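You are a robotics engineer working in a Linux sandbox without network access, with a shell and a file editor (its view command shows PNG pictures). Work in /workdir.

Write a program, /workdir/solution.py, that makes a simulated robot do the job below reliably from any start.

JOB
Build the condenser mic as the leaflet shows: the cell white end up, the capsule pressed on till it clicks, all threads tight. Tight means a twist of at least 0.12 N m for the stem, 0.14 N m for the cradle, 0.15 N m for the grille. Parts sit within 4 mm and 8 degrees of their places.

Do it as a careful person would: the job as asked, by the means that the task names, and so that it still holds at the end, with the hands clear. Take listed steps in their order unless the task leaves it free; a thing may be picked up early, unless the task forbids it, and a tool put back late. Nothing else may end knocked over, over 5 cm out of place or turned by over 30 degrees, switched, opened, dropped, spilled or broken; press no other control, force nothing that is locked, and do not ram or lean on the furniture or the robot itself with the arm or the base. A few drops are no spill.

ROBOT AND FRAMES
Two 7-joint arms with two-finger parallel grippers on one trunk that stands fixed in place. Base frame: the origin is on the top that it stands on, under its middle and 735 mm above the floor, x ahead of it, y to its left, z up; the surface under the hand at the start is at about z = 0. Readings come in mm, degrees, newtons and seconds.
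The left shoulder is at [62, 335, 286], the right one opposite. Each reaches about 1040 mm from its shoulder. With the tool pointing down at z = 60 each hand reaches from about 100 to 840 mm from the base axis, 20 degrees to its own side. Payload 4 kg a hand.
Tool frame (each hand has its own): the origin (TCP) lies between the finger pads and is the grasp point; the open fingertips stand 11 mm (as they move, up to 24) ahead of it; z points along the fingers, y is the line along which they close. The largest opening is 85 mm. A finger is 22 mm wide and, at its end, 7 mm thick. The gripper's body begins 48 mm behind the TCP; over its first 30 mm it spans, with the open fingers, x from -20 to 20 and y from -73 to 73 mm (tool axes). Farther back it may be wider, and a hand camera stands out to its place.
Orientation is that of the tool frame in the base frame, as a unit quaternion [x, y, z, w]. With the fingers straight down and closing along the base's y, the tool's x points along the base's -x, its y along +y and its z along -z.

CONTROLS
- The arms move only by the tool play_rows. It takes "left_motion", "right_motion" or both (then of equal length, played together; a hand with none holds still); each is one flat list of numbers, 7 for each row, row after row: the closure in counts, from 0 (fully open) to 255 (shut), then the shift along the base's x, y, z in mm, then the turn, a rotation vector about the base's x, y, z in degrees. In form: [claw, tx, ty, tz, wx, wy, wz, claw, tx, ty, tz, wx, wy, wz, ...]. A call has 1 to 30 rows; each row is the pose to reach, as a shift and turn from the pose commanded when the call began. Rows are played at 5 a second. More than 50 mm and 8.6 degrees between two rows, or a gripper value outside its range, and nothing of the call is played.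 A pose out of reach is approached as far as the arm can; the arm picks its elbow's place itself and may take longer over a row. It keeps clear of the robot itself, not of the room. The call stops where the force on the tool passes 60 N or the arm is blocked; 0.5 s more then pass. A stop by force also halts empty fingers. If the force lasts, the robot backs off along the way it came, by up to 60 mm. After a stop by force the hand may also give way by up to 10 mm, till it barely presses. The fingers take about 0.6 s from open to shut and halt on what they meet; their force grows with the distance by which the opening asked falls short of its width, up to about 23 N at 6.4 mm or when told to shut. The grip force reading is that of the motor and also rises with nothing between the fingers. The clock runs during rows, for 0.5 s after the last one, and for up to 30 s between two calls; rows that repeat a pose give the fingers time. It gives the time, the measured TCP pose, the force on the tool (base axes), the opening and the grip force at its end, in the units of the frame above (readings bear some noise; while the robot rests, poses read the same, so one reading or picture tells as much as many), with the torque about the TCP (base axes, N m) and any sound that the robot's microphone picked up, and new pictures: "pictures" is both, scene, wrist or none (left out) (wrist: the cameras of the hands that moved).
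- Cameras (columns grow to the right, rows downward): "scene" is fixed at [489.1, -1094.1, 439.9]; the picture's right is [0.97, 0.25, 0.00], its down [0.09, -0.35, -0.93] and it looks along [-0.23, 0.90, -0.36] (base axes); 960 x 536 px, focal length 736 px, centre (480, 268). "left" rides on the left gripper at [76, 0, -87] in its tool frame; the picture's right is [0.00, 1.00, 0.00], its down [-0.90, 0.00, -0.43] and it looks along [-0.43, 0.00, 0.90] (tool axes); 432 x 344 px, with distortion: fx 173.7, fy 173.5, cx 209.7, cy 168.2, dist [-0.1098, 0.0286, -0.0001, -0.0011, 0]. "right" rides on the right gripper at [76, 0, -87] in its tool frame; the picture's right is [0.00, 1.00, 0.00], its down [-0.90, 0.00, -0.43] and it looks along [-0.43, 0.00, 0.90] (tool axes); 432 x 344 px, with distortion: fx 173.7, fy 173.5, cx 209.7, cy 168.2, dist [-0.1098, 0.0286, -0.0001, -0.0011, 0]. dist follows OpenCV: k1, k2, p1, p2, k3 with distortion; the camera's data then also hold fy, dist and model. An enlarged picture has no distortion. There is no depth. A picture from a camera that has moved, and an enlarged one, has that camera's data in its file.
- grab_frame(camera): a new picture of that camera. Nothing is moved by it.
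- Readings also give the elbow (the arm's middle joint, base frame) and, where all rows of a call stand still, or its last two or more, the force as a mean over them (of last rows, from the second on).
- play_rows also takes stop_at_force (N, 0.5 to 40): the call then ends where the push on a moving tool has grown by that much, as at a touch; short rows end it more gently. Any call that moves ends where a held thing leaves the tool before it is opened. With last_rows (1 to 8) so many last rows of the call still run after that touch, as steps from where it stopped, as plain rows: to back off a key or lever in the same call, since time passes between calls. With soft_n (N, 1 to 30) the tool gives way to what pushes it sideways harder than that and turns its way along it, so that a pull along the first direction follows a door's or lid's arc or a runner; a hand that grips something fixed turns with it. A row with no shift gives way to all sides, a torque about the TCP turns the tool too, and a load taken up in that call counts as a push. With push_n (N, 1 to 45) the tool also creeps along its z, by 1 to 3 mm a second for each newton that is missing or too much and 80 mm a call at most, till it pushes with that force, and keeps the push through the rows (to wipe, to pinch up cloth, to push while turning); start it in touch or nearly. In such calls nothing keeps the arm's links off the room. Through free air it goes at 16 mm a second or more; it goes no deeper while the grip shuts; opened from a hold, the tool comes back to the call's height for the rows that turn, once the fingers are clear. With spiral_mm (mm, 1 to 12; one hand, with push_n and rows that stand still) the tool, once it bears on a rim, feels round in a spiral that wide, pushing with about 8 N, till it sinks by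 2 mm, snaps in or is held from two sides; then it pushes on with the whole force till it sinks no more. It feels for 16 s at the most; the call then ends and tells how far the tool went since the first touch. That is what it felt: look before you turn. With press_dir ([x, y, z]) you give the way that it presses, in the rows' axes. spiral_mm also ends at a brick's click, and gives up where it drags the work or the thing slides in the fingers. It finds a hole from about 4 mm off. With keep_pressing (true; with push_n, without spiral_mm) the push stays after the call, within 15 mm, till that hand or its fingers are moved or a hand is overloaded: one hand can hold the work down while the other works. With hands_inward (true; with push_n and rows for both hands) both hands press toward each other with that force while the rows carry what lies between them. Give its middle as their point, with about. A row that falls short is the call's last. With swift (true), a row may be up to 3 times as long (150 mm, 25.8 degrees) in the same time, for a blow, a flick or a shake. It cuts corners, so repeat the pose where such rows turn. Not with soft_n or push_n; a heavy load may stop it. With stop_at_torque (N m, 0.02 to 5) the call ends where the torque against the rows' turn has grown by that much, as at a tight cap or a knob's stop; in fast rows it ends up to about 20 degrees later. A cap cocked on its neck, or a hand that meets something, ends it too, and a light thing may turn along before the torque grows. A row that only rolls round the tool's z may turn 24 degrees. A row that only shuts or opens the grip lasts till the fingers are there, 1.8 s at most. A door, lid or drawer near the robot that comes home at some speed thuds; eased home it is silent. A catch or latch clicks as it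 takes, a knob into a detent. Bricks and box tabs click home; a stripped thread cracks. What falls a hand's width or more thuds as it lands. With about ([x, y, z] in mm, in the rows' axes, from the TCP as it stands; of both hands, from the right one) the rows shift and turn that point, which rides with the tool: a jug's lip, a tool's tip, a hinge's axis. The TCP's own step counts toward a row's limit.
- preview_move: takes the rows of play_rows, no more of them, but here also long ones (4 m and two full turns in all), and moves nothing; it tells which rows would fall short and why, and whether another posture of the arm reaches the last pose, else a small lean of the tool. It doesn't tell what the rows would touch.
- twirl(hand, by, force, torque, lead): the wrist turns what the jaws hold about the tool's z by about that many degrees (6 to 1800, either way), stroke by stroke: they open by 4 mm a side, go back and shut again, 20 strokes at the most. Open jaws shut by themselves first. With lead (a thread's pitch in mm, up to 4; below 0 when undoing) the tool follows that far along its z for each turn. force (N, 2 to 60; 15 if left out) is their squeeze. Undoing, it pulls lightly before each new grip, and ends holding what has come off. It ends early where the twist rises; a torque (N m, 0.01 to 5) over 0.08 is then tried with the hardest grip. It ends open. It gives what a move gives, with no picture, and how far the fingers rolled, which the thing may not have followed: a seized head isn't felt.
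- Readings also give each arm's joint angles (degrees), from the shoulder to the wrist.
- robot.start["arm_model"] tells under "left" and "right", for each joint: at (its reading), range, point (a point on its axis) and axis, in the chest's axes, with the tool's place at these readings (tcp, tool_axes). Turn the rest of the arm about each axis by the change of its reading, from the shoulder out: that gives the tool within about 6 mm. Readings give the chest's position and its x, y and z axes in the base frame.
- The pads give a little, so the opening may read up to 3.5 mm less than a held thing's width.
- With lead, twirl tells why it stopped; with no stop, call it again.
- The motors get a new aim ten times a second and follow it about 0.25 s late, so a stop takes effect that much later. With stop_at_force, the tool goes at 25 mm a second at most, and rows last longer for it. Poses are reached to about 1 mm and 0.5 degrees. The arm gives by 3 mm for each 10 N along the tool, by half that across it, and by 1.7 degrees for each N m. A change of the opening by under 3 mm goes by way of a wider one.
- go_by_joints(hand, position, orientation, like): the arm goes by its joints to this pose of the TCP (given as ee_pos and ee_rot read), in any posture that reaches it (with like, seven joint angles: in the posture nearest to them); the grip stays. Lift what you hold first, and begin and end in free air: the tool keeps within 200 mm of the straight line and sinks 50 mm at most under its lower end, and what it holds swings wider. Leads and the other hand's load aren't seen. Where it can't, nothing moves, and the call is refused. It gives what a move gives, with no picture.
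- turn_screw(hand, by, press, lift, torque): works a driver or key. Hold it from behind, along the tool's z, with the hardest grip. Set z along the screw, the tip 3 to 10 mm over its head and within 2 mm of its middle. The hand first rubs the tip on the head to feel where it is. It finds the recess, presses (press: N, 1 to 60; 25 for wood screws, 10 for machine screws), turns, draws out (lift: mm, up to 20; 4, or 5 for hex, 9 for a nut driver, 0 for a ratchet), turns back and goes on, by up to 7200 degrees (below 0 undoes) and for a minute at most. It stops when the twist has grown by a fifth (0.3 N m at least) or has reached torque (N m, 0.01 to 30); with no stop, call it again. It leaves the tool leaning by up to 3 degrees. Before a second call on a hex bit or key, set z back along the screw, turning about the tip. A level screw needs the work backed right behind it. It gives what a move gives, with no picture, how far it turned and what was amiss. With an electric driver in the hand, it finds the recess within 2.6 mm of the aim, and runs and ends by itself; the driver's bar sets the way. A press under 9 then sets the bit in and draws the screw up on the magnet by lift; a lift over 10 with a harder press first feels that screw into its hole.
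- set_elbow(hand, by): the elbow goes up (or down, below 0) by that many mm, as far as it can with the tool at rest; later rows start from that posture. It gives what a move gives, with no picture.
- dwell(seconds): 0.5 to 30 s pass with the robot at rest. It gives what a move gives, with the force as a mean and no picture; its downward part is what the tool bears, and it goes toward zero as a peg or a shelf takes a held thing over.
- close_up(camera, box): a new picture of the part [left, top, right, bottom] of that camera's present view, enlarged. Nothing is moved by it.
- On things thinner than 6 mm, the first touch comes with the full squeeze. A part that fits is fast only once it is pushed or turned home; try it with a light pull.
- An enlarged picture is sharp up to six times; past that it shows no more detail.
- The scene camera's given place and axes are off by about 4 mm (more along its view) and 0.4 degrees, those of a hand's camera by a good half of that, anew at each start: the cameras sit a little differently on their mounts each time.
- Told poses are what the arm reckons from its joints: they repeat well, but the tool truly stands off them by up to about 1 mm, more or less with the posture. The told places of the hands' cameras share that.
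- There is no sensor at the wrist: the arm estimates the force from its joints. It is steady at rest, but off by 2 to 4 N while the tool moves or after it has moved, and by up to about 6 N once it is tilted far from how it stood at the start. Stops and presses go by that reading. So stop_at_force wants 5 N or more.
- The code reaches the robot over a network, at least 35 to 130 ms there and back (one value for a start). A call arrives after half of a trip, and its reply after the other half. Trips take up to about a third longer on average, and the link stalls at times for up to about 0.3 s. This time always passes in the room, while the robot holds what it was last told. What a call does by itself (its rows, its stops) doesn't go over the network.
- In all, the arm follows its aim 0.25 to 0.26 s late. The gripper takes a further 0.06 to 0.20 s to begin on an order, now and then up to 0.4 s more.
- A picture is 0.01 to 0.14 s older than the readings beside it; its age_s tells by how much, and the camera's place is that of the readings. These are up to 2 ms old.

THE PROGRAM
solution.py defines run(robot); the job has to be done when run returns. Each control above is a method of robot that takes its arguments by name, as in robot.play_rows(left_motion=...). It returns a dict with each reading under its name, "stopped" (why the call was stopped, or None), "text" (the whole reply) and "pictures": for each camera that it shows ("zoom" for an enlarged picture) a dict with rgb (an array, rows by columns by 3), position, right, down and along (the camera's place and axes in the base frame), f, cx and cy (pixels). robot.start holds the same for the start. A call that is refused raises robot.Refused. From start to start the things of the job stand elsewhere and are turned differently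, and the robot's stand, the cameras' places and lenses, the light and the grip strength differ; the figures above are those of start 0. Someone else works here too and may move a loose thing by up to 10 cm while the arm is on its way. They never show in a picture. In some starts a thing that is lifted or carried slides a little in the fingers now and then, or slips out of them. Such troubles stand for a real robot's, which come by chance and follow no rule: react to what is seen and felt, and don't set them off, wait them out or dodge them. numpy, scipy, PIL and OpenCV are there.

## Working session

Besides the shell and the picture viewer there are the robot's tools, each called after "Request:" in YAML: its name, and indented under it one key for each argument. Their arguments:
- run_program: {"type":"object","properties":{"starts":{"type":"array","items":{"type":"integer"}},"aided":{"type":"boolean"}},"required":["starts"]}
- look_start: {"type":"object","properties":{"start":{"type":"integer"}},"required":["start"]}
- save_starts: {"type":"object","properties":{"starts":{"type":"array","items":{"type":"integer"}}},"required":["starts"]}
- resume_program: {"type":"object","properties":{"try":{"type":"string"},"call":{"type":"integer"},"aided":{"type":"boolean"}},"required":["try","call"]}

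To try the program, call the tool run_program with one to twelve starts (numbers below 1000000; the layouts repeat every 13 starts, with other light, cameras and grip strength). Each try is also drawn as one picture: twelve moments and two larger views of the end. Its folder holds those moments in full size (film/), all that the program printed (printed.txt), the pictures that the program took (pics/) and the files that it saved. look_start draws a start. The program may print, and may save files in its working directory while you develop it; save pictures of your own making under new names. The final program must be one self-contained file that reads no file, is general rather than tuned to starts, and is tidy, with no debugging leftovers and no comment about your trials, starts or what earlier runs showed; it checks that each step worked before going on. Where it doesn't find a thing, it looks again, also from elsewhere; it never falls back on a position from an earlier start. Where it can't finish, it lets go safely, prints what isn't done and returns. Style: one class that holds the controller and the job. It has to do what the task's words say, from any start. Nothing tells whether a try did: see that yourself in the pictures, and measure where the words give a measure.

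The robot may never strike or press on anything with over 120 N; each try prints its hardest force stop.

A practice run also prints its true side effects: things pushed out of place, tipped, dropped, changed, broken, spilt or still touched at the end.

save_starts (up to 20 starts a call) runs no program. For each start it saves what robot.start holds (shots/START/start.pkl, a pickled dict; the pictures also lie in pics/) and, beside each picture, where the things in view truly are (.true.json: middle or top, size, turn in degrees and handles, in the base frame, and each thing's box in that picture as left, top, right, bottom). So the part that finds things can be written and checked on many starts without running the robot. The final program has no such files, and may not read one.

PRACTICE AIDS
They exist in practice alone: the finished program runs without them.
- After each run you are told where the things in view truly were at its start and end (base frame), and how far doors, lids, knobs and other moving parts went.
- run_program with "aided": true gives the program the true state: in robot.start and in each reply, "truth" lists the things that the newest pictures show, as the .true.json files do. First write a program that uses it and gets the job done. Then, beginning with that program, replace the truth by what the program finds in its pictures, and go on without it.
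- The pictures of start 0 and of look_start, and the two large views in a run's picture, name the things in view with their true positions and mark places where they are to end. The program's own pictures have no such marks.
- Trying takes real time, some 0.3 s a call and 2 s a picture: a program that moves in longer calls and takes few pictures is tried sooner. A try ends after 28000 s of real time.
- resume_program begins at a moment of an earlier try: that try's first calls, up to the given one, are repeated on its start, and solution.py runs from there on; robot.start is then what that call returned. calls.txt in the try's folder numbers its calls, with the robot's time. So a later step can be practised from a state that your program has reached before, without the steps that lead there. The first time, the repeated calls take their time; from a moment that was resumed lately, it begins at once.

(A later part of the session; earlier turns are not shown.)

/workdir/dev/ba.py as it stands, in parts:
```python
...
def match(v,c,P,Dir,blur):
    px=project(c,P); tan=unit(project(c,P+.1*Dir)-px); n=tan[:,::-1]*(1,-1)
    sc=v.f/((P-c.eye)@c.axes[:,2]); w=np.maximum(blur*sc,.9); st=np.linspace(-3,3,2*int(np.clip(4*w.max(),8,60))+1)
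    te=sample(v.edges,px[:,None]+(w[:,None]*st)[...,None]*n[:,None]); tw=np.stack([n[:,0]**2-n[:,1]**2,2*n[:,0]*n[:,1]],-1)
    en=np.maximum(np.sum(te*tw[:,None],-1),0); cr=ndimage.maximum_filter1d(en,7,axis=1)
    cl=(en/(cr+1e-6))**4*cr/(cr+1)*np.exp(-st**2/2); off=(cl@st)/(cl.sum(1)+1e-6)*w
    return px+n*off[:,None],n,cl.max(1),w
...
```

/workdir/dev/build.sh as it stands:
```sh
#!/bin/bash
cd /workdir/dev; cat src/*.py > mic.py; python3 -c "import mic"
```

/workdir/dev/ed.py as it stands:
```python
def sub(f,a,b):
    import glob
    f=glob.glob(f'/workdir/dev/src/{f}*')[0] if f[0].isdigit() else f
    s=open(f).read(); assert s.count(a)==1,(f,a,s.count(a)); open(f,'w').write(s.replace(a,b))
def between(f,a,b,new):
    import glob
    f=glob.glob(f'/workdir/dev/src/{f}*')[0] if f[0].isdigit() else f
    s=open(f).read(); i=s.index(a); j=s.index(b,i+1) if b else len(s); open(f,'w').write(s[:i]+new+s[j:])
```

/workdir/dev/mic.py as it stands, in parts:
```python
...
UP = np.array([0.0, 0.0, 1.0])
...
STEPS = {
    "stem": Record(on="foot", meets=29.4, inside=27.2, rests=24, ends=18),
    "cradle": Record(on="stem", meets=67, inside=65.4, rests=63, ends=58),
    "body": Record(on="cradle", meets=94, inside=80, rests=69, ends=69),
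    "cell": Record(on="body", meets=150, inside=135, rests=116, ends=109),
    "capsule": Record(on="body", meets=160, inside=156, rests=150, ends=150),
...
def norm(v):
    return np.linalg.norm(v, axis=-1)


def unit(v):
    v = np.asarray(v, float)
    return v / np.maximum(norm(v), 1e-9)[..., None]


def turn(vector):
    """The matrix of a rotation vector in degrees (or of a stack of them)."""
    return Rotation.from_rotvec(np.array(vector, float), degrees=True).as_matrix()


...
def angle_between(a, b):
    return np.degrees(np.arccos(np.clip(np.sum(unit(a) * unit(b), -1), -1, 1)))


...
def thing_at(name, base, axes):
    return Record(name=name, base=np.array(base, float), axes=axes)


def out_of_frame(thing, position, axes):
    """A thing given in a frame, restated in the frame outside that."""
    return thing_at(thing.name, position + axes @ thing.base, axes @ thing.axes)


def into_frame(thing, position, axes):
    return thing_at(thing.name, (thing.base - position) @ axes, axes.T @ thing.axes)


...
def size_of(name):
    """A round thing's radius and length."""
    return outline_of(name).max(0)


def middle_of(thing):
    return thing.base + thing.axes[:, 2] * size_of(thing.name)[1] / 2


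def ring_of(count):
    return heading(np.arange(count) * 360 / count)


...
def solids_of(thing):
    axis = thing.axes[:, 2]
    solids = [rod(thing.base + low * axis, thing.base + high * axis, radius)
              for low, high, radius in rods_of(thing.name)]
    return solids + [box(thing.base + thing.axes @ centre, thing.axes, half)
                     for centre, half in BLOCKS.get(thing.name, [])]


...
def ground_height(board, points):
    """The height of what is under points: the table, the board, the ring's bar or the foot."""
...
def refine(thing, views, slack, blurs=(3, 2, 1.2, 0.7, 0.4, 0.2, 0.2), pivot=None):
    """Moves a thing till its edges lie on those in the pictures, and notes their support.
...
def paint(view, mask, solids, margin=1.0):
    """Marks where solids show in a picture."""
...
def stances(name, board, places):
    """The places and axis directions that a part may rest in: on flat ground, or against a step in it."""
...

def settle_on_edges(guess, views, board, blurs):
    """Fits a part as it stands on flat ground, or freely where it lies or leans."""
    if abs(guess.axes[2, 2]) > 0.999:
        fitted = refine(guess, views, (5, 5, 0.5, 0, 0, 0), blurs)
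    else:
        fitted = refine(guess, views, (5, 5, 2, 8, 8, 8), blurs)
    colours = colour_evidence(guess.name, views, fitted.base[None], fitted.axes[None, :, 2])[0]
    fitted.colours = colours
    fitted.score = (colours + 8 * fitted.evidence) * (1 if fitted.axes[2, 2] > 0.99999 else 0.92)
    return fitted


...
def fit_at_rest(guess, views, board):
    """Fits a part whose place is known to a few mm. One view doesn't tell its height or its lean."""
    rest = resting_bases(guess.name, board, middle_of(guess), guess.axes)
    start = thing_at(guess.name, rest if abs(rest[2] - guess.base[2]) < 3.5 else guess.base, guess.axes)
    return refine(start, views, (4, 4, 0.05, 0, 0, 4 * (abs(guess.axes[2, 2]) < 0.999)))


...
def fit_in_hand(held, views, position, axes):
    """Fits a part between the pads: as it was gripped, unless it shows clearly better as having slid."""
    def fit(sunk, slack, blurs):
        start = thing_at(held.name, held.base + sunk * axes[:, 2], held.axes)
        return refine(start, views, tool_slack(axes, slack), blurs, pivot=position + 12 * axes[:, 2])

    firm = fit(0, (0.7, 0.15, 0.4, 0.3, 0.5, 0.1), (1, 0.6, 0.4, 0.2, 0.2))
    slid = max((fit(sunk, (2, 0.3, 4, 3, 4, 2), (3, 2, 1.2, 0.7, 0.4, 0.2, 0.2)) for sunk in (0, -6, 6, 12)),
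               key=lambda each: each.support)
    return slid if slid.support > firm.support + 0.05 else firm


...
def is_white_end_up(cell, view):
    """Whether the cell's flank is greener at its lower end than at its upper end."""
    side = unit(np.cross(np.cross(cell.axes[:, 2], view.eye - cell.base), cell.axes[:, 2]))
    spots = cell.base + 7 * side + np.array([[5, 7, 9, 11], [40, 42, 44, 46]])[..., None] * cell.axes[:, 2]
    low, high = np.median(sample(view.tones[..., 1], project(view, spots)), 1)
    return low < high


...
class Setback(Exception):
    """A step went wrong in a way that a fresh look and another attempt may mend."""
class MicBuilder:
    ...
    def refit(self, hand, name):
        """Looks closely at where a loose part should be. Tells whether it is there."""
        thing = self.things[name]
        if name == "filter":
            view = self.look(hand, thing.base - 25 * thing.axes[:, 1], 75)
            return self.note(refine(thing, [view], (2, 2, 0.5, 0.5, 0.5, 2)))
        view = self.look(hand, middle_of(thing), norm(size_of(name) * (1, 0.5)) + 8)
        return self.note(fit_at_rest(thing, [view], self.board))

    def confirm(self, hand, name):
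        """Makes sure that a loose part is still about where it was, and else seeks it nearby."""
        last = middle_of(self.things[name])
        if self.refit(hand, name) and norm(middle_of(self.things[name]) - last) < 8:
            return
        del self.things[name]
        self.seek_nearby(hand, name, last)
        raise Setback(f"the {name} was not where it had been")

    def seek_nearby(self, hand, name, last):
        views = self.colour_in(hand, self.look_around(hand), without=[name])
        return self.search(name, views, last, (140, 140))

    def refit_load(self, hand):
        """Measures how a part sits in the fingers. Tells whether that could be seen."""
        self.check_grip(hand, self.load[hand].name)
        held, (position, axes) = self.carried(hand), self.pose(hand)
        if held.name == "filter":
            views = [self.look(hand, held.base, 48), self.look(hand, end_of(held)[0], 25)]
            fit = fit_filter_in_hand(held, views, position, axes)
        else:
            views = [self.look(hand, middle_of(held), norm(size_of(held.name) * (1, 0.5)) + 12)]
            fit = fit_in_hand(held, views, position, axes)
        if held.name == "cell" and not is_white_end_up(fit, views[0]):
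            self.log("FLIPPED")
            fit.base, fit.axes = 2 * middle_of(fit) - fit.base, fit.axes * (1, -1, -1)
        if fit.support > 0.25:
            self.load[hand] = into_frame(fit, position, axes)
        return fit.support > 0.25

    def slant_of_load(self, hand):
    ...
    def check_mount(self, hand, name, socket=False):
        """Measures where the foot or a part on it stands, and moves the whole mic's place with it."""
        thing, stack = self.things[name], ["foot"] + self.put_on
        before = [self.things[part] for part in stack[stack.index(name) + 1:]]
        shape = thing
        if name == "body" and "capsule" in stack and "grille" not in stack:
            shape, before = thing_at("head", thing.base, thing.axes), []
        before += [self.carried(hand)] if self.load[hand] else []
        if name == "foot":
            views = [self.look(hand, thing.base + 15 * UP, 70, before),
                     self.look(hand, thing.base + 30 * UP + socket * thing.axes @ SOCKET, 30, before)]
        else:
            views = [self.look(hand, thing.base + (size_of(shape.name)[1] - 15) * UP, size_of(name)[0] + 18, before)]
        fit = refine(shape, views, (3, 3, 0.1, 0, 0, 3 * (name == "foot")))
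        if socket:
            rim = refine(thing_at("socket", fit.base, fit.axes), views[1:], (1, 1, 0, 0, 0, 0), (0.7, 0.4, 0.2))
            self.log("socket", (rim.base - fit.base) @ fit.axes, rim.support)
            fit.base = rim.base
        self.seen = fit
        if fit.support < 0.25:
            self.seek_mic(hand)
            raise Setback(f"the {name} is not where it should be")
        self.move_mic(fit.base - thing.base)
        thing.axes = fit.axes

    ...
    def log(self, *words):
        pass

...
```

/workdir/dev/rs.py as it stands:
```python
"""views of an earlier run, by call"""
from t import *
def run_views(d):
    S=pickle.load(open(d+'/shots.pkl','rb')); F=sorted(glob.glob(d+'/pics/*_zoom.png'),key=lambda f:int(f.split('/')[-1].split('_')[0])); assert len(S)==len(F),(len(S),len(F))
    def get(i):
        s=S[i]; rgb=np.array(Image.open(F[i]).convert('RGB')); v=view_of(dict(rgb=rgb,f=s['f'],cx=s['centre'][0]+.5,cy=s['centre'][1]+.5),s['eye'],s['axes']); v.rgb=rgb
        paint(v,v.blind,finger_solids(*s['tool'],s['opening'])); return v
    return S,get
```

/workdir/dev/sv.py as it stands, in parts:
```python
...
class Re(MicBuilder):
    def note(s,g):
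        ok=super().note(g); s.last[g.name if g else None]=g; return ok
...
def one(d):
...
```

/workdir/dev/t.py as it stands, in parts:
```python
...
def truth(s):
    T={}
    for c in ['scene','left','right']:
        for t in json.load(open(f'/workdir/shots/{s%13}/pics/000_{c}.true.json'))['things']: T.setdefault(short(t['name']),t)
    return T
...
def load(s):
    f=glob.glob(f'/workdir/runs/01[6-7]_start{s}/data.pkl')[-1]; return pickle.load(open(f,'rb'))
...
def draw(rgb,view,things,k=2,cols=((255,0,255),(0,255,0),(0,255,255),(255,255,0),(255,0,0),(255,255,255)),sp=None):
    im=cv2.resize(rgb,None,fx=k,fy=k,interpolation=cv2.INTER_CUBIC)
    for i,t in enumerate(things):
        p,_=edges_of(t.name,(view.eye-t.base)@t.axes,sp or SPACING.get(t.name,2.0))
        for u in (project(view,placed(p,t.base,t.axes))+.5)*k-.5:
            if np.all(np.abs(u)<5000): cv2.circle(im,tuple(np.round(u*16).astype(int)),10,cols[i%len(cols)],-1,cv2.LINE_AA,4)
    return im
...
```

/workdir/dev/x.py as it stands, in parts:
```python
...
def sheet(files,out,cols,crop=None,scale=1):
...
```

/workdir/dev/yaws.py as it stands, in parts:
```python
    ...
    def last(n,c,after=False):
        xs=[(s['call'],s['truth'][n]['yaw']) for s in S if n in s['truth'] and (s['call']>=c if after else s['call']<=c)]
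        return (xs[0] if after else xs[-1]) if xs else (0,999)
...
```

```bash
cd /workdir/dev; grep -n "stem" ../runs/023_start3/log.txt | head -20; grep -n "stem" ../runs/022_start3/log.txt | head -8; export OMP_NUM_THREADS=1 OPENBLAS_NUM_THREADS=1; (python3 fake.py 3 6 > o1.txt 2>&1 & python3 fake.py 11 4 > o2.txt 2>&1; wait); cat o1.txt o2.txt
```

```text
9:[36 t=32 rt=109]   note stem True 0.51 [ 48. 122.  19.] tilt 71 [1.47 1.05 1.18]
10:[36 t=32 rt=119] PLAN stem right cost 187 tilt 21 slant 90 (array([-177.,  -12.,   19.]), array([ 1., -0.,  0.]))
11:[39 t=69 rt=147]   fit_at_rest stem sup 0.39 d [-0.5  -1.31 -1.64] rot 1.2 tilt 70.7 truth err [ 1.34 -0.63 -0.45] tilt 71
12:[42 t=71 rt=150]   fit_at_rest stem sup 0.44 d [ 0.6  -0.92 -0.01] rot 1.3 tilt 70.7 truth err [ 1.53 -1.14 -0.46] tilt 71
13:[49 t=78 rt=157]   closed right stem 18.4 38.3 dF [ 0.9 -1.4  1.2]
14:[53 t=93 rt=178]   fit_in_hand stem sup 0.51 d [-1.09 -0.03 -0.12] rot 0.3 tilt 89.7 truth err [0.87 0.05 1.62] tilt 88
16:[61 t=101 rt=190]   fit_at_rest stem sup 0.49 d [0.43 2.38 0.01] rot 0.7 tilt 90.0 truth err [0.64 0.17 0.22] tilt 90
17:[61 t=101 rt=192] PLAN stem right cost 117 tilt 15 slant 75 (array([180., -20.,   9.]), array([0., 0., 1.]))
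18:[64 t=113 rt=204]   fit_at_rest stem sup 0.54 d [ 0.57 -0.02 -0.01] rot 0.1 tilt 90.0 truth err [1.21 0.19 0.22] tilt 90
19:[69 t=117 rt=209]   fit_at_rest stem sup 0.52 d [-0.11  0.17  0.  ] rot 0.2 tilt 90.0 truth err [1.09 0.29 0.22] tilt 90
20:[76 t=124 rt=217]   closed right stem 18.8 37.9 dF [-0.1 -0.3  0.4]
22:[85 t=142 rt=243]   fit_in_hand stem sup 0.54 d [-0.28 -0.42  0.11] rot 0.7 tilt 0.6 truth err [-0.62 -2.01  0.21] tilt 1
24:[90 t=149 rt=252]   fit_at_rest stem sup 0.66 d [0.06 0.08 0.  ] rot 0.0 tilt 0.0 truth err [-0.02 -1.94 -0.5 ] tilt 0
25:[90 t=149 rt=252] PLAN stem right cost 46 tilt 0 slant 0 
26:[94 t=159 rt=263]   fit_at_rest stem sup 0.61 d [0.34 1.38 0.01] rot 0.0 tilt 0.0 truth err [ 0.33 -0.56 -0.49] tilt 0
27:[99 t=163 rt=267]   fit_at_rest stem sup 0.58 d [0.29 0.07 0.  ] rot 0.0 tilt 0.0 truth err [ 0.62 -0.5  -0.49] tilt 0
28:[106 t=171 rt=276]   closed right stem 18.8 37.8 dF [ 0.  -0.5  0.3]
29:[111 t=187 rt=294]   fit_in_hand stem sup 0.64 d [-0.15  0.2   0.34] rot 0.6 tilt 0.4 truth err [ 0.5  -0.33  0.55] tilt 0
31:[118 t=191 rt=301]   fit_in_hand stem sup 0.65 d [-0.07  0.04  0.11] rot 0.1 tilt 0.1 truth err [ 1.1  -0.53  0.06] tilt 1
33:[123 t=196 rt=308] inserted stem 24.43689785786652 24 [ 2.5 -2.1  0. ]
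9:[36 t=31 rt=92]   note stem True 0.40 [ 48. 113.  16.] tilt 109 [-5.18 -5.4  -2.31]
== 3 rrr
  stem    right cost 188 tilt 21 slant 90 ('-> ', array([-177.,  -12.,   19.]), array([1., 0., 0.])) t=13.3
  stem    right cost 118 tilt 15 slant 75 ('-> ', array([180., -20.,   9.]), array([0., 0., 1.])) t=2.1
  stem    right cost 51 tilt 0 slant 0  t=0.2
  cradle  right cost 22 tilt 0 slant 0  t=0.2
  body    right cost 13 tilt 0 slant 0  t=1.0
  cell    right cost 16 tilt 0 slant 0  t=0.7
  capsule right cost 14 tilt 0 slant 0  t=0.5
  ring    right cost 22 tilt 0 slant 0  t=0.8
  grille  right cost 62 tilt 23 slant 38 ('-> ', array([-160.,    5.,    9.]), array([0., 0., 1.])) t=3.9
  grille  right cost 18 tilt 0 slant 0  t=0.2
   holding right {'left': np.float64(59.999833923003216), 'right': np.float64(45.61804972792299)} [ 0.    0.98 -0.17] [0. 0. 0.] [-37.8   60.43  -0.   122.53 -52.65  78.19   2.4 ]
  filter  right cost 44 tilt 2 slant 90  t=0.1
The microphone is built.
  done 8 moves 53 27s
== 6 rrr
  stem    left  cost 37 tilt 0 slant 0  t=0.2
  cradle  left  cost 10 tilt 0 slant 0  t=0.2
  body    left  cost 16 tilt 0 slant 0  t=0.6
  cell    right cost 81 tilt 30 slant 30 ('-> ', array([-160.,    5.,    9.]), array([0., 0., 1.])) t=4.8
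  cell    right cost 13 tilt 0 slant 0  t=0.9
  capsule right cost 117 tilt 41 slant 53 ('-> ', array([-160.,    5.,    9.]), array([0., 0., 1.])) t=4.7
  capsule right cost 18 tilt 0 slant 0  t=0.8
  ring    right cost 103 tilt 14 slant 14  t=5.8
  grille  left  cost 68 tilt 8 slant 8 ('-> ', array([-220.,  -45.,    9.]), array([0., 0., 1.])) t=3.0
  grille  left  cost 10 tilt 0 slant 0  t=0.2
   holding left {'left': np.float64(59.33290548579989), 'right': np.float64(66.50815996028295)} [-0.49 -0.85 -0.17] [0. 0. 0.] [ 34.52  62.01   0.   103.11 -91.76  79.18 -15.13]
  filter  right cost 26 tilt 0 slant 90  t=0.0
The microphone is built.
  done 8 moves 67 26s
== 11 rrr
  stem    right cost 35 tilt 0 slant 0  t=0.2
  cradle  right cost 75 tilt 30 slant 30 ('-> ', array([-120.,   30.,    9.]), array([0., 0., 1.])) t=2.9
  cradle  left  cost 33 tilt 0 slant 0  t=0.2
  body    left  cost 11 tilt 0 slant 0  t=0.8
  cell    left  cost 186 tilt 9 slant 98 ('-> ', array([-178.,  -13.,   16.]), array([1., 0., 0.])) t=12.3
  cell    left  cost 127 tilt 45 slant 45 ('-> ', array([-220.,  -20.,    9.]), array([0., 0., 1.])) t=3.8
  cell    left  cost 11 tilt 0 slant 0  t=0.7
  capsule right cost 118 tilt 22 slant 22 ('-> ', array([-160.,    5.,    9.]), array([0., 0., 1.])) t=4.5
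  capsule left  cost 35 tilt 0 slant 0  t=0.7
  ring    right cost 44 tilt 0 slant 0  t=1.0
  grille  right cost 60 tilt 15 slant 15 ('-> ', array([180., -45.,   9.]), array([0., 0., 1.])) t=3.6
  grille  right cost 16 tilt 0 slant 0  t=0.1
   holding right {'left': np.float64(89.10632057352599), 'right': np.float64(46.43870690209093)} [-0.17  0.97 -0.17] [0. 0. 0.] [-39.67  60.47  -0.   116.2  -40.    82.55  -2.18]
  filter  right cost 44 tilt 0 slant 90  t=0.1
The microphone is built.
  done 8 moves 76 36s
== 4 rrr
  stem    right cost 70 tilt 38 slant 38 ('-> ', array([180., -20.,   9.]), array([0., 0., 1.])) t=3.2
  stem    right cost 54 tilt 0 slant 0  t=0.2
  cradle  left  cost 33 tilt 0 slant 0  t=0.2
  body    left  cost 14 tilt 0 slant 0  t=0.7
  cell    left  cost 62 tilt 14 slant 14  t=0.5
  capsule right cost 308 tilt 8 slant 172 ('-> ', array([-160.,    5.,   28.]), array([ 0.,  0., -1.])) t=18.9
  capsule left  cost 257 tilt 45 slant 135 ('-> ', array([-153.,   12.,   22.]), array([-1., -0.,  0.])) t=16.8
  capsule left  cost 104 tilt 30 slant 60 ('-> ', array([-220.,  -45.,    9.]), array([0., 0., 1.])) t=4.1
  capsule left  cost 15 tilt 0 slant 0  t=0.6
  ring    right cost 44 tilt 0 slant 0  t=0.8
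  grille  right cost 62 tilt 38 slant 38 ('-> ', array([-160.,    5.,    9.]), array([0., 0., 1.])) t=3.5
  grille  left  cost 32 tilt 0 slant 0  t=0.2
   holding right {'left': np.float64(89.54653503767683), 'right': np.float64(46.41687496792639)} [-0.17  0.97 -0.17] [0. 0. 0.] [-39.67  60.43  -0.   116.44 -40.01  82.39  -2.03]
  filter  right cost 45 tilt 2 slant 90  t=0.0
The microphone is built.
  done 8 moves 87 57s
```

```bash
cd /workdir/dev; ls ../runs/023_start3/fit | head -5; python3 - <<'E'
from t import *
T=truth(3)
B=T['board']; A=turn(B['yaw']*UP)
for k,t in T.items(): print(k,((np.array(t['centre'])-B['centre']*np.array([1,1,0]))@A).round(),t.get('tilt'),t.get('yaw'))
E
diff <(sed -n '/^def stances/,/^def settle_on/p' src_023/47_find.py) <(sed -n '/^def stances/,/^def settle_on/p' src/47_find.py)
```

```text
0039_fit_at_rest_stem.jpg
0042_fit_at_rest_stem.jpg
0053_fit_in_hand_stem.jpg
0061_fit_at_rest_stem.jpg
0064_fit_at_rest_stem.jpg
body [-241.   71.   50.] 0 -123.0
cell [103.  21.  34.] 0 15.0
ring [245. -45.  19.] 0 -135.0
filter [219.  45. 104.] 0 -45.0
stem [ 47. 122.  18.] 71 -137.0
cradle [-273.   -6.   27.] 0 -100.0
capsule [334. -18.  10.] 0 44.0
grille [-116. -110.   29.] 14 178.0
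leaflet [ 29. 233. 133.] 0 -45.0
foot [ 0.  0. 29.] 0 -45.0
board [ 0.  0. 18.] 0 -45.0
1,6c1,11
< def stances(board):
<     """Directions that a part's axis may have: on flat ground, and against the board's edge."""
<     flat = np.vstack([UP, -UP, ring_of(24)])
<     leaning = [turn(lean * way) @ UP for lean in (14, 27) for way in ring_of(4)]
<     propped = [unit(way + rise * UP) for rise in (-0.3, 0.3) for way in ring_of(16)]
<     return flat @ board.axes.T, np.vstack([leaning, propped]) @ board.axes.T
---
> def stances(name, board, places):
>     """The places and axis directions that a part may rest in: on flat ground, or against a step in it."""
>     radius, length = size_of(name)
>     ground = ground_height(board, places)
>     near, far = (ground_height(board, places[:, None] + reach * ring_of(24)) for reach in (radius + 4, length / 2 + 4))
>     kinds = [(places, [UP, -UP, *ring_of(24)]),
>              (places[near.max(1) > ground], [side * turn(lean * way) @ UP for side in (1, -1)
>                                              for lean in (14, 27) for way in ring_of(4)]),
>              (places[np.ptp(far, axis=1) > 0], [unit(way + rise * UP) for rise in (-0.3, 0.3) for way in ring_of(16)])]
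>     return (np.vstack([np.repeat(where, len(ways), 0) for where, ways in kinds]),
>             np.vstack([np.tile(ways, (len(where), 1)) for where, ways in kinds]) @ board.axes.T)
```

View /workdir/runs/023_start3/fit/0039_fit_at_rest_stem.jpg

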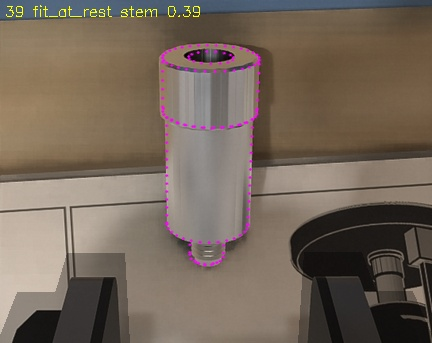

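```bash
cd /workdir/dev; python3 - <<'E'
from ed import *
between('47','def stances(name, board, places):','def settle_on_edges','''def stances(name, board, places):
    """The places and axis directions that a part may rest in. It only leans next to a step in the ground."""
    anywhere = [UP, -UP, *ring_of(24), *unit(ring_of(16) + 0.3 * UP), *unit(ring_of(16) - 0.3 * UP)]
    leaning = [side * turn(lean * way) @ UP for side in (1, -1) for lean in (14, 27) for way in ring_of(4)]
    around = ground_height(board, places[:, None] + (size_of(name)[0] + 4) * ring_of(24))
    kinds = (places, anywhere), (places[around.max(1) > ground_height(board, places)], leaning)
    return (np.vstack([np.repeat(where, len(ways), 0) for where, ways in kinds]),
            np.vstack([np.tile(ways, (len(where), 1)) for where, ways in kinds]) @ board.axes.T)


''')
E
cat ed.py; ./build.sh; grep -n -A14 "^def stances" mic.py; export OMP_NUM_THREADS=1 OPENBLAS_NUM_THREADS=1;  (python3 sv.py 023_start11 023_start3 023_start12 > o1.txt 2>&1 &  python3 sv.py 022_start3 021_start3 020_start8  > o2.txt 2>&1; wait); cat o1.txt o2.txt
```

```text
def sub(f,a,b):
    import glob
    f=glob.glob(f'/workdir/dev/src/{f}*')[0] if f[0].isdigit() else f
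    s=open(f).read(); assert s.count(a)==1,(f,a,s.count(a)); open(f,'w').write(s.replace(a,b))
def between(f,a,b,new):
    import glob
    f=glob.glob(f'/workdir/dev/src/{f}*')[0] if f[0].isdigit() else f
    s=open(f).read(); i=s.index(a); j=s.index(b,i+1) if b else len(s); open(f,'w').write(s[:i]+new+s[j:])
752:def stances(name, board, places):
753-    """The places and axis directions that a part may rest in. It only leans next to a step in the ground."""
754-    anywhere = [UP, -UP, *ring_of(24), *unit(ring_of(16) + 0.3 * UP), *unit(ring_of(16) - 0.3 * UP)]
755-    leaning = [side * turn(lean * way) @ UP for side in (1, -1) for lean in (14, 27) for way in ring_of(4)]
756-    around = ground_height(board, places[:, None] + (size_of(name)[0] + 4) * ring_of(24))
757-    kinds = (places, anywhere), (places[around.max(1) > ground_height(board, places)], leaning)
758-    return (np.vstack([np.repeat(where, len(ways), 0) for where, ways in kinds]),
759-            np.vstack([np.tile(ways, (len(where), 1)) for where, ways in kinds]) @ board.axes.T)
760-
761-
762-def settle_on_edges(guess, views, board, blurs):
763-    """Fits a part as it stands on flat ground, or freely where it lies or leans."""
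764-    if abs(guess.axes[2, 2]) > 0.999:
765-        fitted = refine(guess, views, (5, 5, 0.5, 0, 0, 0), blurs)
766-    else:
023_start11 30s foot 0.8 0/0 s0.46 | filter 1.0 0/0 s0.59 | cradle 1.0 0/0 s0.68 | body 1.6 0/0 s0.64 | grille 0.6 0/0 s0.65 | cell 2.2 88/90 s0.69 | capsule 2.6 0/0 s0.38 | ring 1.1 0/0 s0.75 | stem 0.9 0/0 s0.54
023_start3 36s foot 1.9 0/0 s0.52 | filter 1.3 0/0 s0.63 | cradle 2.6 0/0 s0.72 | body 2.2 0/0 s0.65 | grille 1.7 15/14 s0.65 | cell 1.3 0/0 s0.76 | capsule 1.8 0/0 s0.56 | ring 1.0 0/0 s0.70 | stem 2.2 71/71 s0.51
023_start12 34s foot 2.0 0/0 s0.50 | filter 1.8 0/0 s0.63 | cradle 1.2 0/0 s0.70 | body 0.9 0/0 s0.66 | grille 1.7 0/0 s0.70 | cell 1.3 0/0 s0.70 | capsule 3.3 0/0 s0.48 BAD [ 3.13  1.09 -0.11] | ring 2.8 0/0 s0.62 | stem 3.9 89/91 s0.45 BAD [-0.63  2.74  2.71]
022_start3 38s foot 1.8 0/0 s0.49 | filter 1.0 0/0 s0.57 | cradle 2.4 0/0 s0.68 | body 2.0 0/0 s0.64 | grille 1.5 15/14 s0.63 | cell 1.5 0/0 s0.74 | capsule 1.9 0/0 s0.55 | ring 1.4 0/0 s0.68 | stem 7.8 109/71 s0.40 BAD [-5.18 -5.4  -2.31]
021_start3 34s foot 1.3 0/0 s0.52 | filter 1.5 0/0 s0.62 | cradle 1.3 0/0 s0.75 | body 1.5 0/0 s0.71 | grille 0.7 14/14 s0.65 | cell 1.4 0/0 s0.78 | capsule 2.8 0/0 s0.59 | ring 2.0 0/0 s0.70 | stem 1.8 70/71 s0.52
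020_start8 32s foot 1.1 0/0 s0.52 | filter 1.4 0/0 s0.57 | cradle 0.7 0/0 s0.79 | body 2.1 0/0 s0.73 | grille 1.8 0/0 s0.53 | cell 1.2 88/90 s0.70 | capsule 2.2 0/0 s0.62 | ring 2.3 0/0 s0.69 | stem 1.2 0/0 s0.41
```

```bash
cd /workdir/dev; cat > t1.py <<'E'
from sv import *
def rev(t): return thing_at(t.name,2*middle_of(t)-t.base,t.axes*(1,-1,-1))
for d,n,calls in (('023_start3','stem',(39,42,61,64)),('023_start12','stem',None),('020_start0','grille',None),('020_start8','cell',None),('023_start11','cell',None)):
    m=one('/workdir/runs/'+d); S,get=m.S,m.get; g=m.things[n]
    if calls is None:
        calls=[int(l[1:].split()[0]) for l in open(f'/workdir/runs/{d}/log.txt') if f'fit_at_rest {n}' in l][:2]
    for c in calls[:2]:
        v=get([i for i,s in enumerate(S) if s['call']==c][0])
        a=fit_at_rest(g,[v],m.board); b=fit_at_rest(rev(g),[v],m.board)
        print('   ',n,c,f'{a.support:.2f} {b.support:.2f}',middle_of(b)-middle_of(a))
        if d=='023_start3':
            r=rev(g); r.base+=(-5.18,-5.4,-2.31)-(middle_of(g)-S[20]['truth']['stem']['centre'])
            a=fit_at_rest(r,[v],m.board); b=fit_at_rest(rev(r),[v],m.board); b2=fit_at_rest(rev(a),[v],m.board); print('      from reversed',f'{a.support:.2f} {b.support:.2f} {b2.support:.2f}',middle_of(b)-middle_of(g),middle_of(b2)-middle_of(g))
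E
cat > t2.py <<'E'
from rs import *
import re
for d in ('023_start4','023_start11','023_start3','023_start6','023_start2','023_start5','023_start12'):
    D='/workdir/runs/'+d; S,get=run_views(D); L=open(D+'/log.txt').read().splitlines()
    for l in L:
        mm=re.match(r'\[(\d+) .*fit_in_hand (\w+) sup (\S+) .*',l)
        if not mm: continue
        c,n=int(mm[1]),mm[2]; i=[i for i,s in enumerate(S) if s['call']==c][0]; s=S[i]; v=get(i)
        held=out_of_frame(s['load'],*s['tool']); f=fit_in_hand(held,[v],*s['tool']); t=s['truth'].get(n)
        e=middle_of(f)-t['centre'] if t else None; tl=angle_between(f.axes[:,2],UP)
        old=l.split('truth err')[-1]; flag=t and (norm(e)>2.2 or abs(tl-t['tilt'])>1.5)
        if flag or abs(f.support-float(mm[3]))>.03: print(d,c,n,f'sup {f.support:.2f} (was {mm[3]}) err',e,f'tilt {tl:.1f}','| old',old, l.split('rot')[1][:16],flush=True)
E
export OMP_NUM_THREADS=1 OPENBLAS_NUM_THREADS=1;  (python3 t1.py > o1.txt 2>&1 &  python3 t2.py  > o2.txt 2>&1; wait); grep -v "foot" o1.txt; cat o2.txt
```

```text
    stem 39 0.39 0.31 [1.89 1.74 1.64]
      from reversed 0.29 0.24 0.31 [-2.57 -4.18 -1.64] [ -9.13 -11.24  -2.99]
    stem 42 0.44 0.24 [1.47 1.68 1.65]
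      from reversed 0.30 0.22 0.27 [-1.97 -4.38 -1.64] [ -9.21 -11.51  -2.99]
    stem 41 0.56 0.28 [ 2.5   2.73 -0.08]
    stem 46 0.59 0.27 [ 2.75  2.98 -0.08]
    grille 426 0.50 0.27 [-0.58 -0.47 -0.05]
    grille 428 0.52 0.22 [-0.82 -0.72 -0.03]
    cell 294 0.57 0.50 [ 0.93  0.92 -0.05]
    cell 299 0.50 0.47 [ 0.68  0.68 -0.05]
    cell 289 0.63 0.50 [-1.05 -1.03 -0.04]
    cell 294 0.57 0.45 [-1.09 -1.09 -0.04]
023_start4 321 capsule sup 0.57 (was 0.58) err [0.48 1.21 2.69] tilt 179.5 | old  [0.51 1.24 2.73] tilt 180  0.3 tilt 179.6 
023_start4 355 capsule sup 0.53 (was 0.46) err [-0.01  0.29  3.3 ] tilt 89.2 | old  [-0.6  -0.06  0.69] tilt 90  0.0 tilt 89.9 t
023_start4 498 grille sup 0.40 (was 0.31) err [-0.64 -0.13  1.19] tilt 3.8 | old  [-0.53 -0.76  0.14] tilt 2  0.2 tilt 0.4 tr
023_start4 532 grille sup 0.48 (was 0.31) err [-0.61 -0.13  0.59] tilt 3.8 | old  [-0.47  1.35  1.48] tilt 4  3.5 tilt 3.5 tr
023_start4 538 grille sup 0.55 (was 0.39) err [-1.   -0.61 -0.27] tilt 3.0 | old  [-0.73  1.    0.92] tilt 3  0.3 tilt 0.1 tr
023_start4 547 grille sup 0.51 (was 0.30) err [-0.74 -0.03 -0.93] tilt 4.0 | old  [-1.15  0.78 -0.49] tilt 4  0.4 tilt 0.6 tr
023_start4 553 grille sup 0.54 (was 0.34) err [-0.52 -0.22  0.04] tilt 3.7 | old  [-0.72  0.71  0.71] tilt 4  0.2 tilt 0.3 tr
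023_start4 565 grille sup 0.53 (was 0.42) err [-0.33 -0.2   0.63] tilt 2.2 | old  [-0.18 -0.58  0.41] tilt 3  0.4 tilt 0.3 tr
023_start11 306 cell sup 0.61 (was 0.58) err [-2.09 -0.01 -1.57] tilt 88.7 | old  [-1.65  0.   -0.8 ] tilt 92  0.3 tilt 90.1 t
023_start11 365 cell sup 0.60 (was 0.20) err [ 0.03  0.43 -0.35] tilt 1.0 | old  [-0.6  -0.18 12.54] tilt 1  0.2 tilt 0.3 tr
023_start11 368 cell sup 0.61 (was 0.20) err [ 0.32  0.51 -0.22] tilt 1.0 | old  [-0.28 -0.05 12.63] tilt 1  0.3 tilt 0.3 tr
023_start11 372 cell sup 0.61 (was 0.17) err [ 0.61 -0.15  0.1 ] tilt 1.0 | old  [-0.14  0.06 13.05] tilt 1  0.3 tilt 0.3 tr
023_start3 53 stem sup 0.51 (was 0.51) err [0.87 0.05 1.62] tilt 89.7 | old  [0.87 0.05 1.62] tilt 88  0.3 tilt 89.7 t
023_start6 323 capsule sup 0.37 (was 0.37) err [-0.51 -0.88  0.36] tilt 0.5 | old  [-0.51 -0.88  0.36] tilt 2  0.3 tilt 0.5 tr
023_start12 106 stem sup 0.54 (was 0.47) err [-0.48 -0.26  1.96] tilt 92.0 | old  [-0.15 -0.33  1.32] tilt 91  0.2 tilt 90.3 t
023_start12 389 cell sup 0.65 (was 0.58) err [-1.1  -0.63  1.08] tilt 1.0 | old  [-1.37  0.18 -0.29] tilt 1  0.6 tilt 0.3 tr
023_start12 395 cell sup 0.64 (was 0.58) err [-0.12 -1.39  2.7 ] tilt 0.6 | old  [-0.61 -0.21  0.52] tilt 1  0.3 tilt 0.6 tr
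023_start12 429 capsule sup 0.70 (was 0.65) err [-0.11  0.54  1.37] tilt 0.7 | old  [0.24 0.06 0.36] tilt 0  0.1 tilt 0.3 tr
```

```bash
cd /workdir/dev; python3 - <<'E'
from ed import *
sub('47','return slid if slid.support > firm.support + 0.05 else firm','return slid if slid.support > 1.2 * firm.support else firm')
sub('40','''def ring_of(count):''','''def end_for_end(thing, shift=0.0):
    """A round thing the other way round, with its middle shifted along its axis."""
    base = 2 * middle_of(thing) - thing.base + shift * thing.axes[:, 2]
    return thing_at(thing.name, base, thing.axes * (1, -1, -1))


def ring_of(count):''')
sub('60','''        return self.note(fit_at_rest(thing, [view], self.board))
''','''        fit = fit_at_rest(thing, [view], self.board)
        for shift in (0, -7, 7) if abs(thing.axes[2, 2]) < 0.7 else ():
            other = fit_at_rest(end_for_end(thing, shift), [view], self.board)
            fit = other if other.support > 1.25 * fit.support else fit
        return self.note(fit)
''')
between('60','''        last = middle_of(self.things[name])
''','''    def seek_nearby''','''        last = self.things[name]
        is_seen = self.refit(hand, name)
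        if self.things[name].axes[:, 2] @ last.axes[:, 2] < 0:
            raise Setback(f"the {name} lies the other way round")
        if not is_seen or norm(middle_of(self.things[name]) - middle_of(last)) > 8:
            del self.things[name]
            self.seek_nearby(hand, name, middle_of(last))
            raise Setback(f"the {name} was not where it had been")

''')
sub('60','''        if held.name == "cell" and not is_white_end_up(fit, views[0]):
            self.log("FLIPPED")
            fit.base, fit.axes = 2 * middle_of(fit) - fit.base, fit.axes * (1, -1, -1)
        if fit.support > 0.25:
            self.load[hand] = into_frame(fit, position, axes)
''','''        if fit.support > 0.25:
            is_reversed = held.name == "cell" and not is_white_end_up(fit, views[0])
            self.load[hand] = into_frame(end_for_end(fit) if is_reversed else fit, position, axes)
''')
E
./build.sh
cat > t1.py <<'E'
from sv import *
d='023_start3'; n='stem'
m=one('/workdir/runs/'+d); S,get=m.S,m.get; g=m.things[n]
for c in (39,42):
    v=get([i for i,s in enumerate(S) if s['call']==c][0])
    r=end_for_end(g); r.base+=(-5.18,-5.4,-2.31)-(middle_of(g)-S[20]['truth']['stem']['centre'])
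    for start in (r,g):
        m.things[n]=start; m.look=lambda *a,**k:v; print(m.refit('right',n),m.things[n].support,middle_of(m.things[n])-S[20]['truth']['stem']['centre'],m.things[n].axes[2,2])
E
cat > t2.py <<'E'
from rs import *
import re
ims=[]
for d in ('023_start4','023_start6','023_start2','023_start5','023_start12','020_start0','020_start1','020_start7','020_start8'):
    D='/workdir/runs/'+d; S,get=run_views(D); L=open(D+'/log.txt').read().splitlines(); cap=False
    for l in L:
        if 'inspect capsule' in l: cap=True
        if 'inserted grille' in l: cap=False
        mm=re.match(r'\[(\d+) .*  mount body sup (\S+) .*',l)
        if not mm or not cap: continue
        c=int(mm[1]); i=[i for i,s in enumerate(S) if s['call']==c][0]; s=S[i]; v=get(i); t=s['truth'].get('body') or s['truth'].get('capsule')
        if s['load']: paint(v,v.blind,solids_of(out_of_frame(s['load'],*s['tool'])),1.5)
        b=np.array([*t['centre'][:2],78.0]); out=[]
        for off in ((0,0,0),(1.5,-1,0),(-2,2,0)):
            f=refine(thing_at('head',b+off,np.eye(3)),[v],(3,3,.1,0,0,0)); out.append(f'{f.support:.2f} {(f.base-b)[:2]}')
        print(d,c,s['load'] and s['load'].name,out,'| old',mm[2],l.split('truth err')[-1],flush=True)
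        ims.append(draw((v.rgb*(1-.3*v.blind[...,None])).astype(np.uint8),v,[f],k=1))
sheet(ims[:12],'/workdir/pics/head.png',4)
E
export OMP_NUM_THREADS=1 OPENBLAS_NUM_THREADS=1;  (python3 t1.py > o1.txt 2>&1 &  python3 t2.py  > o2.txt 2>&1; wait); grep -v "foot" o1.txt; cat o2.txt
```

```text
True 0.40334167632793494 [ 1.12 -1.01 -0.46] 0.33097930759859445
True 0.39277817103518653 [ 1.34 -0.63 -0.45] 0.33097930759859445
True 0.43794984798130554 [ 1.53 -1.14 -0.46] 0.33097930759859445
True 0.43603381523495044 [ 1.53 -1.13 -0.46] 0.33097930759859445
023_start4 451 ring ['0.61 [-0.58  0.7 ]', '0.61 [-0.58  0.7 ]', '0.61 [-0.58  0.71]'] | old 0.48  [-0.18  0.24 -0.37] tilt 0
023_start4 466 ring ['0.60 [-0.09  0.61]', '0.60 [-0.08  0.6 ]', '0.43 [-3.1   3.55]'] | old 0.46  [ 0.33  0.13 -0.35] tilt 0
023_start4 533 grille ['0.68 [0.02 0.21]', '0.68 [0.02 0.2 ]', '0.28 [-0.04  0.62]'] | old 0.40  [ 0.59  0.91 -0.35] tilt 0
023_start2 388 ring ['0.66 [-1.03 -0.01]', '0.65 [-1.02 -0.01]', '0.45 [-2.19  4.04]'] | old 0.53  [-0.93 -0.69 -0.38] tilt 0
023_start2 419 grille ['0.61 [-0.4  -0.14]', '0.33 [ 3.2  -2.14]', '0.60 [-0.4  -0.11]'] | old 0.44  [-1.28  0.44 -0.38] tilt 0
023_start5 459 ring ['0.63 [-0.86  0.64]', '0.63 [-0.86  0.64]', '0.18 [-2.2   3.71]'] | old 0.54  [-0.68  0.01 -0.43] tilt 0
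023_start5 491 grille ['0.59 [-0.31 -0.  ]', '0.59 [-0.32 -0.02]', '0.45 [-2.14  2.66]'] | old 0.31  [ 0.56 -0.43 -0.43] tilt 0
023_start12 466 ring ['0.65 [-0.5   1.33]', '0.65 [-0.49  1.33]', '0.65 [-0.5   1.33]'] | old 0.58  [-0.23  0.82 -0.37] tilt 0
023_start12 500 grille ['0.56 [0.14 0.2 ]', '0.56 [0.14 0.2 ]', '0.49 [-0.13  0.67]'] | old 0.37  [-0.17  0.72 -0.37] tilt 0
020_start0 409 ring ['0.71 [0.17 0.56]', '0.71 [0.17 0.56]', '0.44 [-0.92  4.59]'] | old 0.61  [ 0.24  0.04 -0.47] tilt 0
020_start0 520 grille ['0.59 [1.25 0.08]', '0.60 [1.26 0.08]', '0.49 [-0.86  1.99]'] | old 0.38  [ 0.47  0.65 -0.47] tilt 0
020_start1 365 ring ['0.66 [-0.85  0.01]', '0.66 [-0.85  0.01]', '0.45 [-1.97  4.16]'] | old 0.58  [-0.71 -0.54 -0.56] tilt 0
020_start1 423 grille ['0.63 [ 0.02 -0.88]', '0.63 [ 0.02 -0.88]', '0.21 [-1.22 -0.09]'] | old 0.43  [ 0.   -0.75 -0.57] tilt 0
020_start7 367 ring ['0.69 [1.09 1.48]', '0.69 [1.09 1.48]', '0.69 [1.09 1.48]'] | old 0.61  [ 0.71  0.98 -0.31] tilt 0
020_start7 425 grille ['0.55 [0.12 0.11]', '0.55 [0.14 0.1 ]', '0.55 [0.11 0.13]'] | old 0.36  [ 0.3   1.44 -0.31] tilt 0
020_start8 535 ring ['0.69 [0.66 1.6 ]', '0.69 [0.66 1.6 ]', '0.69 [0.66 1.6 ]'] | old 0.61  [ 0.77  1.12 -0.64] tilt 0
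020_start8 570 grille ['0.56 [0.7  0.43]', '0.56 [0.73 0.43]', '0.51 [0.49 2.81]'] | old 0.43  [ 0.57  0.84 -0.65] tilt 0
```

```bash
cd /workdir/dev; python3 - <<'E'
from ed import *
sub('60','''        if name == "body" and "capsule" in stack and "grille" not in stack:
''','''        if name == "body" and stack[-1] == "ring":
''')
sub('60','''        fit = refine(shape, views, (3, 3, 0.1, 0, 0, 3 * (name == "foot")))
''','''        starts = [thing_at(shape.name, shape.base + by, shape.axes) for by in (0, *2.5 * ring_of(5))]
        fit = max((refine(start, views, (3, 3, 0.1, 0, 0, 3 * (name == "foot"))) for start in starts),
                  key=lambda each: each.support)
''')
E
./build.sh; cat > t2.py <<'E'
from rs import *
import re
for d in sys.argv[1:]:
    D='/workdir/runs/'+d; S,get=run_views(D); L=open(D+'/log.txt').read().splitlines(); on=[]
    for l in L:
        mm=re.match(r'.* inserted (\w+)',l)
        if mm and mm[1] not in on: on.append(mm[1])
        mm=re.match(r'\[(\d+) .*  mount (\w+) sup (\S+) .*truth err \[(.*)\]',l)
        if not mm or mm[2]=='foot': continue
        c,n=int(mm[1]),mm[2]; i=[i for i,s in enumerate(S) if s['call']==c][0]; s=S[i]; v=get(i); t=s['truth'][n]
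        if s['load']: paint(v,v.blind,solids_of(out_of_frame(s['load'],*s['tool'])),1.5)
        old=np.array(t['centre'])+np.array(mm[4].split(),float); b=old-size_of(n)[1]/2*UP
        for k in on[on.index(n)+1:]:
            if not (s['load'] and s['load'].name==k): paint(v,v.blind,solids_of(thing_at(k,(*b[:2],9+STEPS[k].ends),np.eye(3))),1.5)
        t0=time.time(); fs=[refine(thing_at(n,b+by,np.eye(3)),[v],(3,3,.1,0,0,0)) for by in (0,*2.5*ring_of(5))]; f=max(fs,key=lambda f:f.support)
        if norm((f.base-b)[:2])>.15: print(d,c,n,on[-1],f'{f.support:.2f} old {mm[3]} {fs[0].support:.2f} diff',(f.base-b)[:2],'olderr',mm[4],f'{time.time()-t0:.1f}s',flush=True)
E
export OMP_NUM_THREADS=1 OPENBLAS_NUM_THREADS=1;  (python3 t2.py 023_start4 023_start6 023_start2 023_start5 023_start12 > o1.txt 2>&1 &  python3 t2.py 020_start0 020_start1 020_start7 020_start8 020_start9 020_start10 > o2.txt 2>&1; wait); cat o1.txt o2.txt
```

```text
023_start4 533 body ring 0.43 old 0.40 0.39 diff [-2.99 -5.04] olderr  0.59  0.91 -0.35 0.2s
023_start2 433 body grille 0.50 old 0.51 0.50 diff [ 0.03 -0.21] olderr -0.59  0.01 -0.38 0.1s
023_start12 500 body ring 0.39 old 0.37 0.38 diff [-0.22  0.13] olderr -0.17  0.72 -0.37 0.2s
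020_start9 431 body ring 0.39 old 0.35 0.35 diff [0.99 0.64] olderr -0.04  0.14 -0.3  0.1s
020_start10 422 body ring 0.40 old 0.39 0.38 diff [ 0.39 -0.39] olderr  1.28 -0.4  -0.34 0.1s
```

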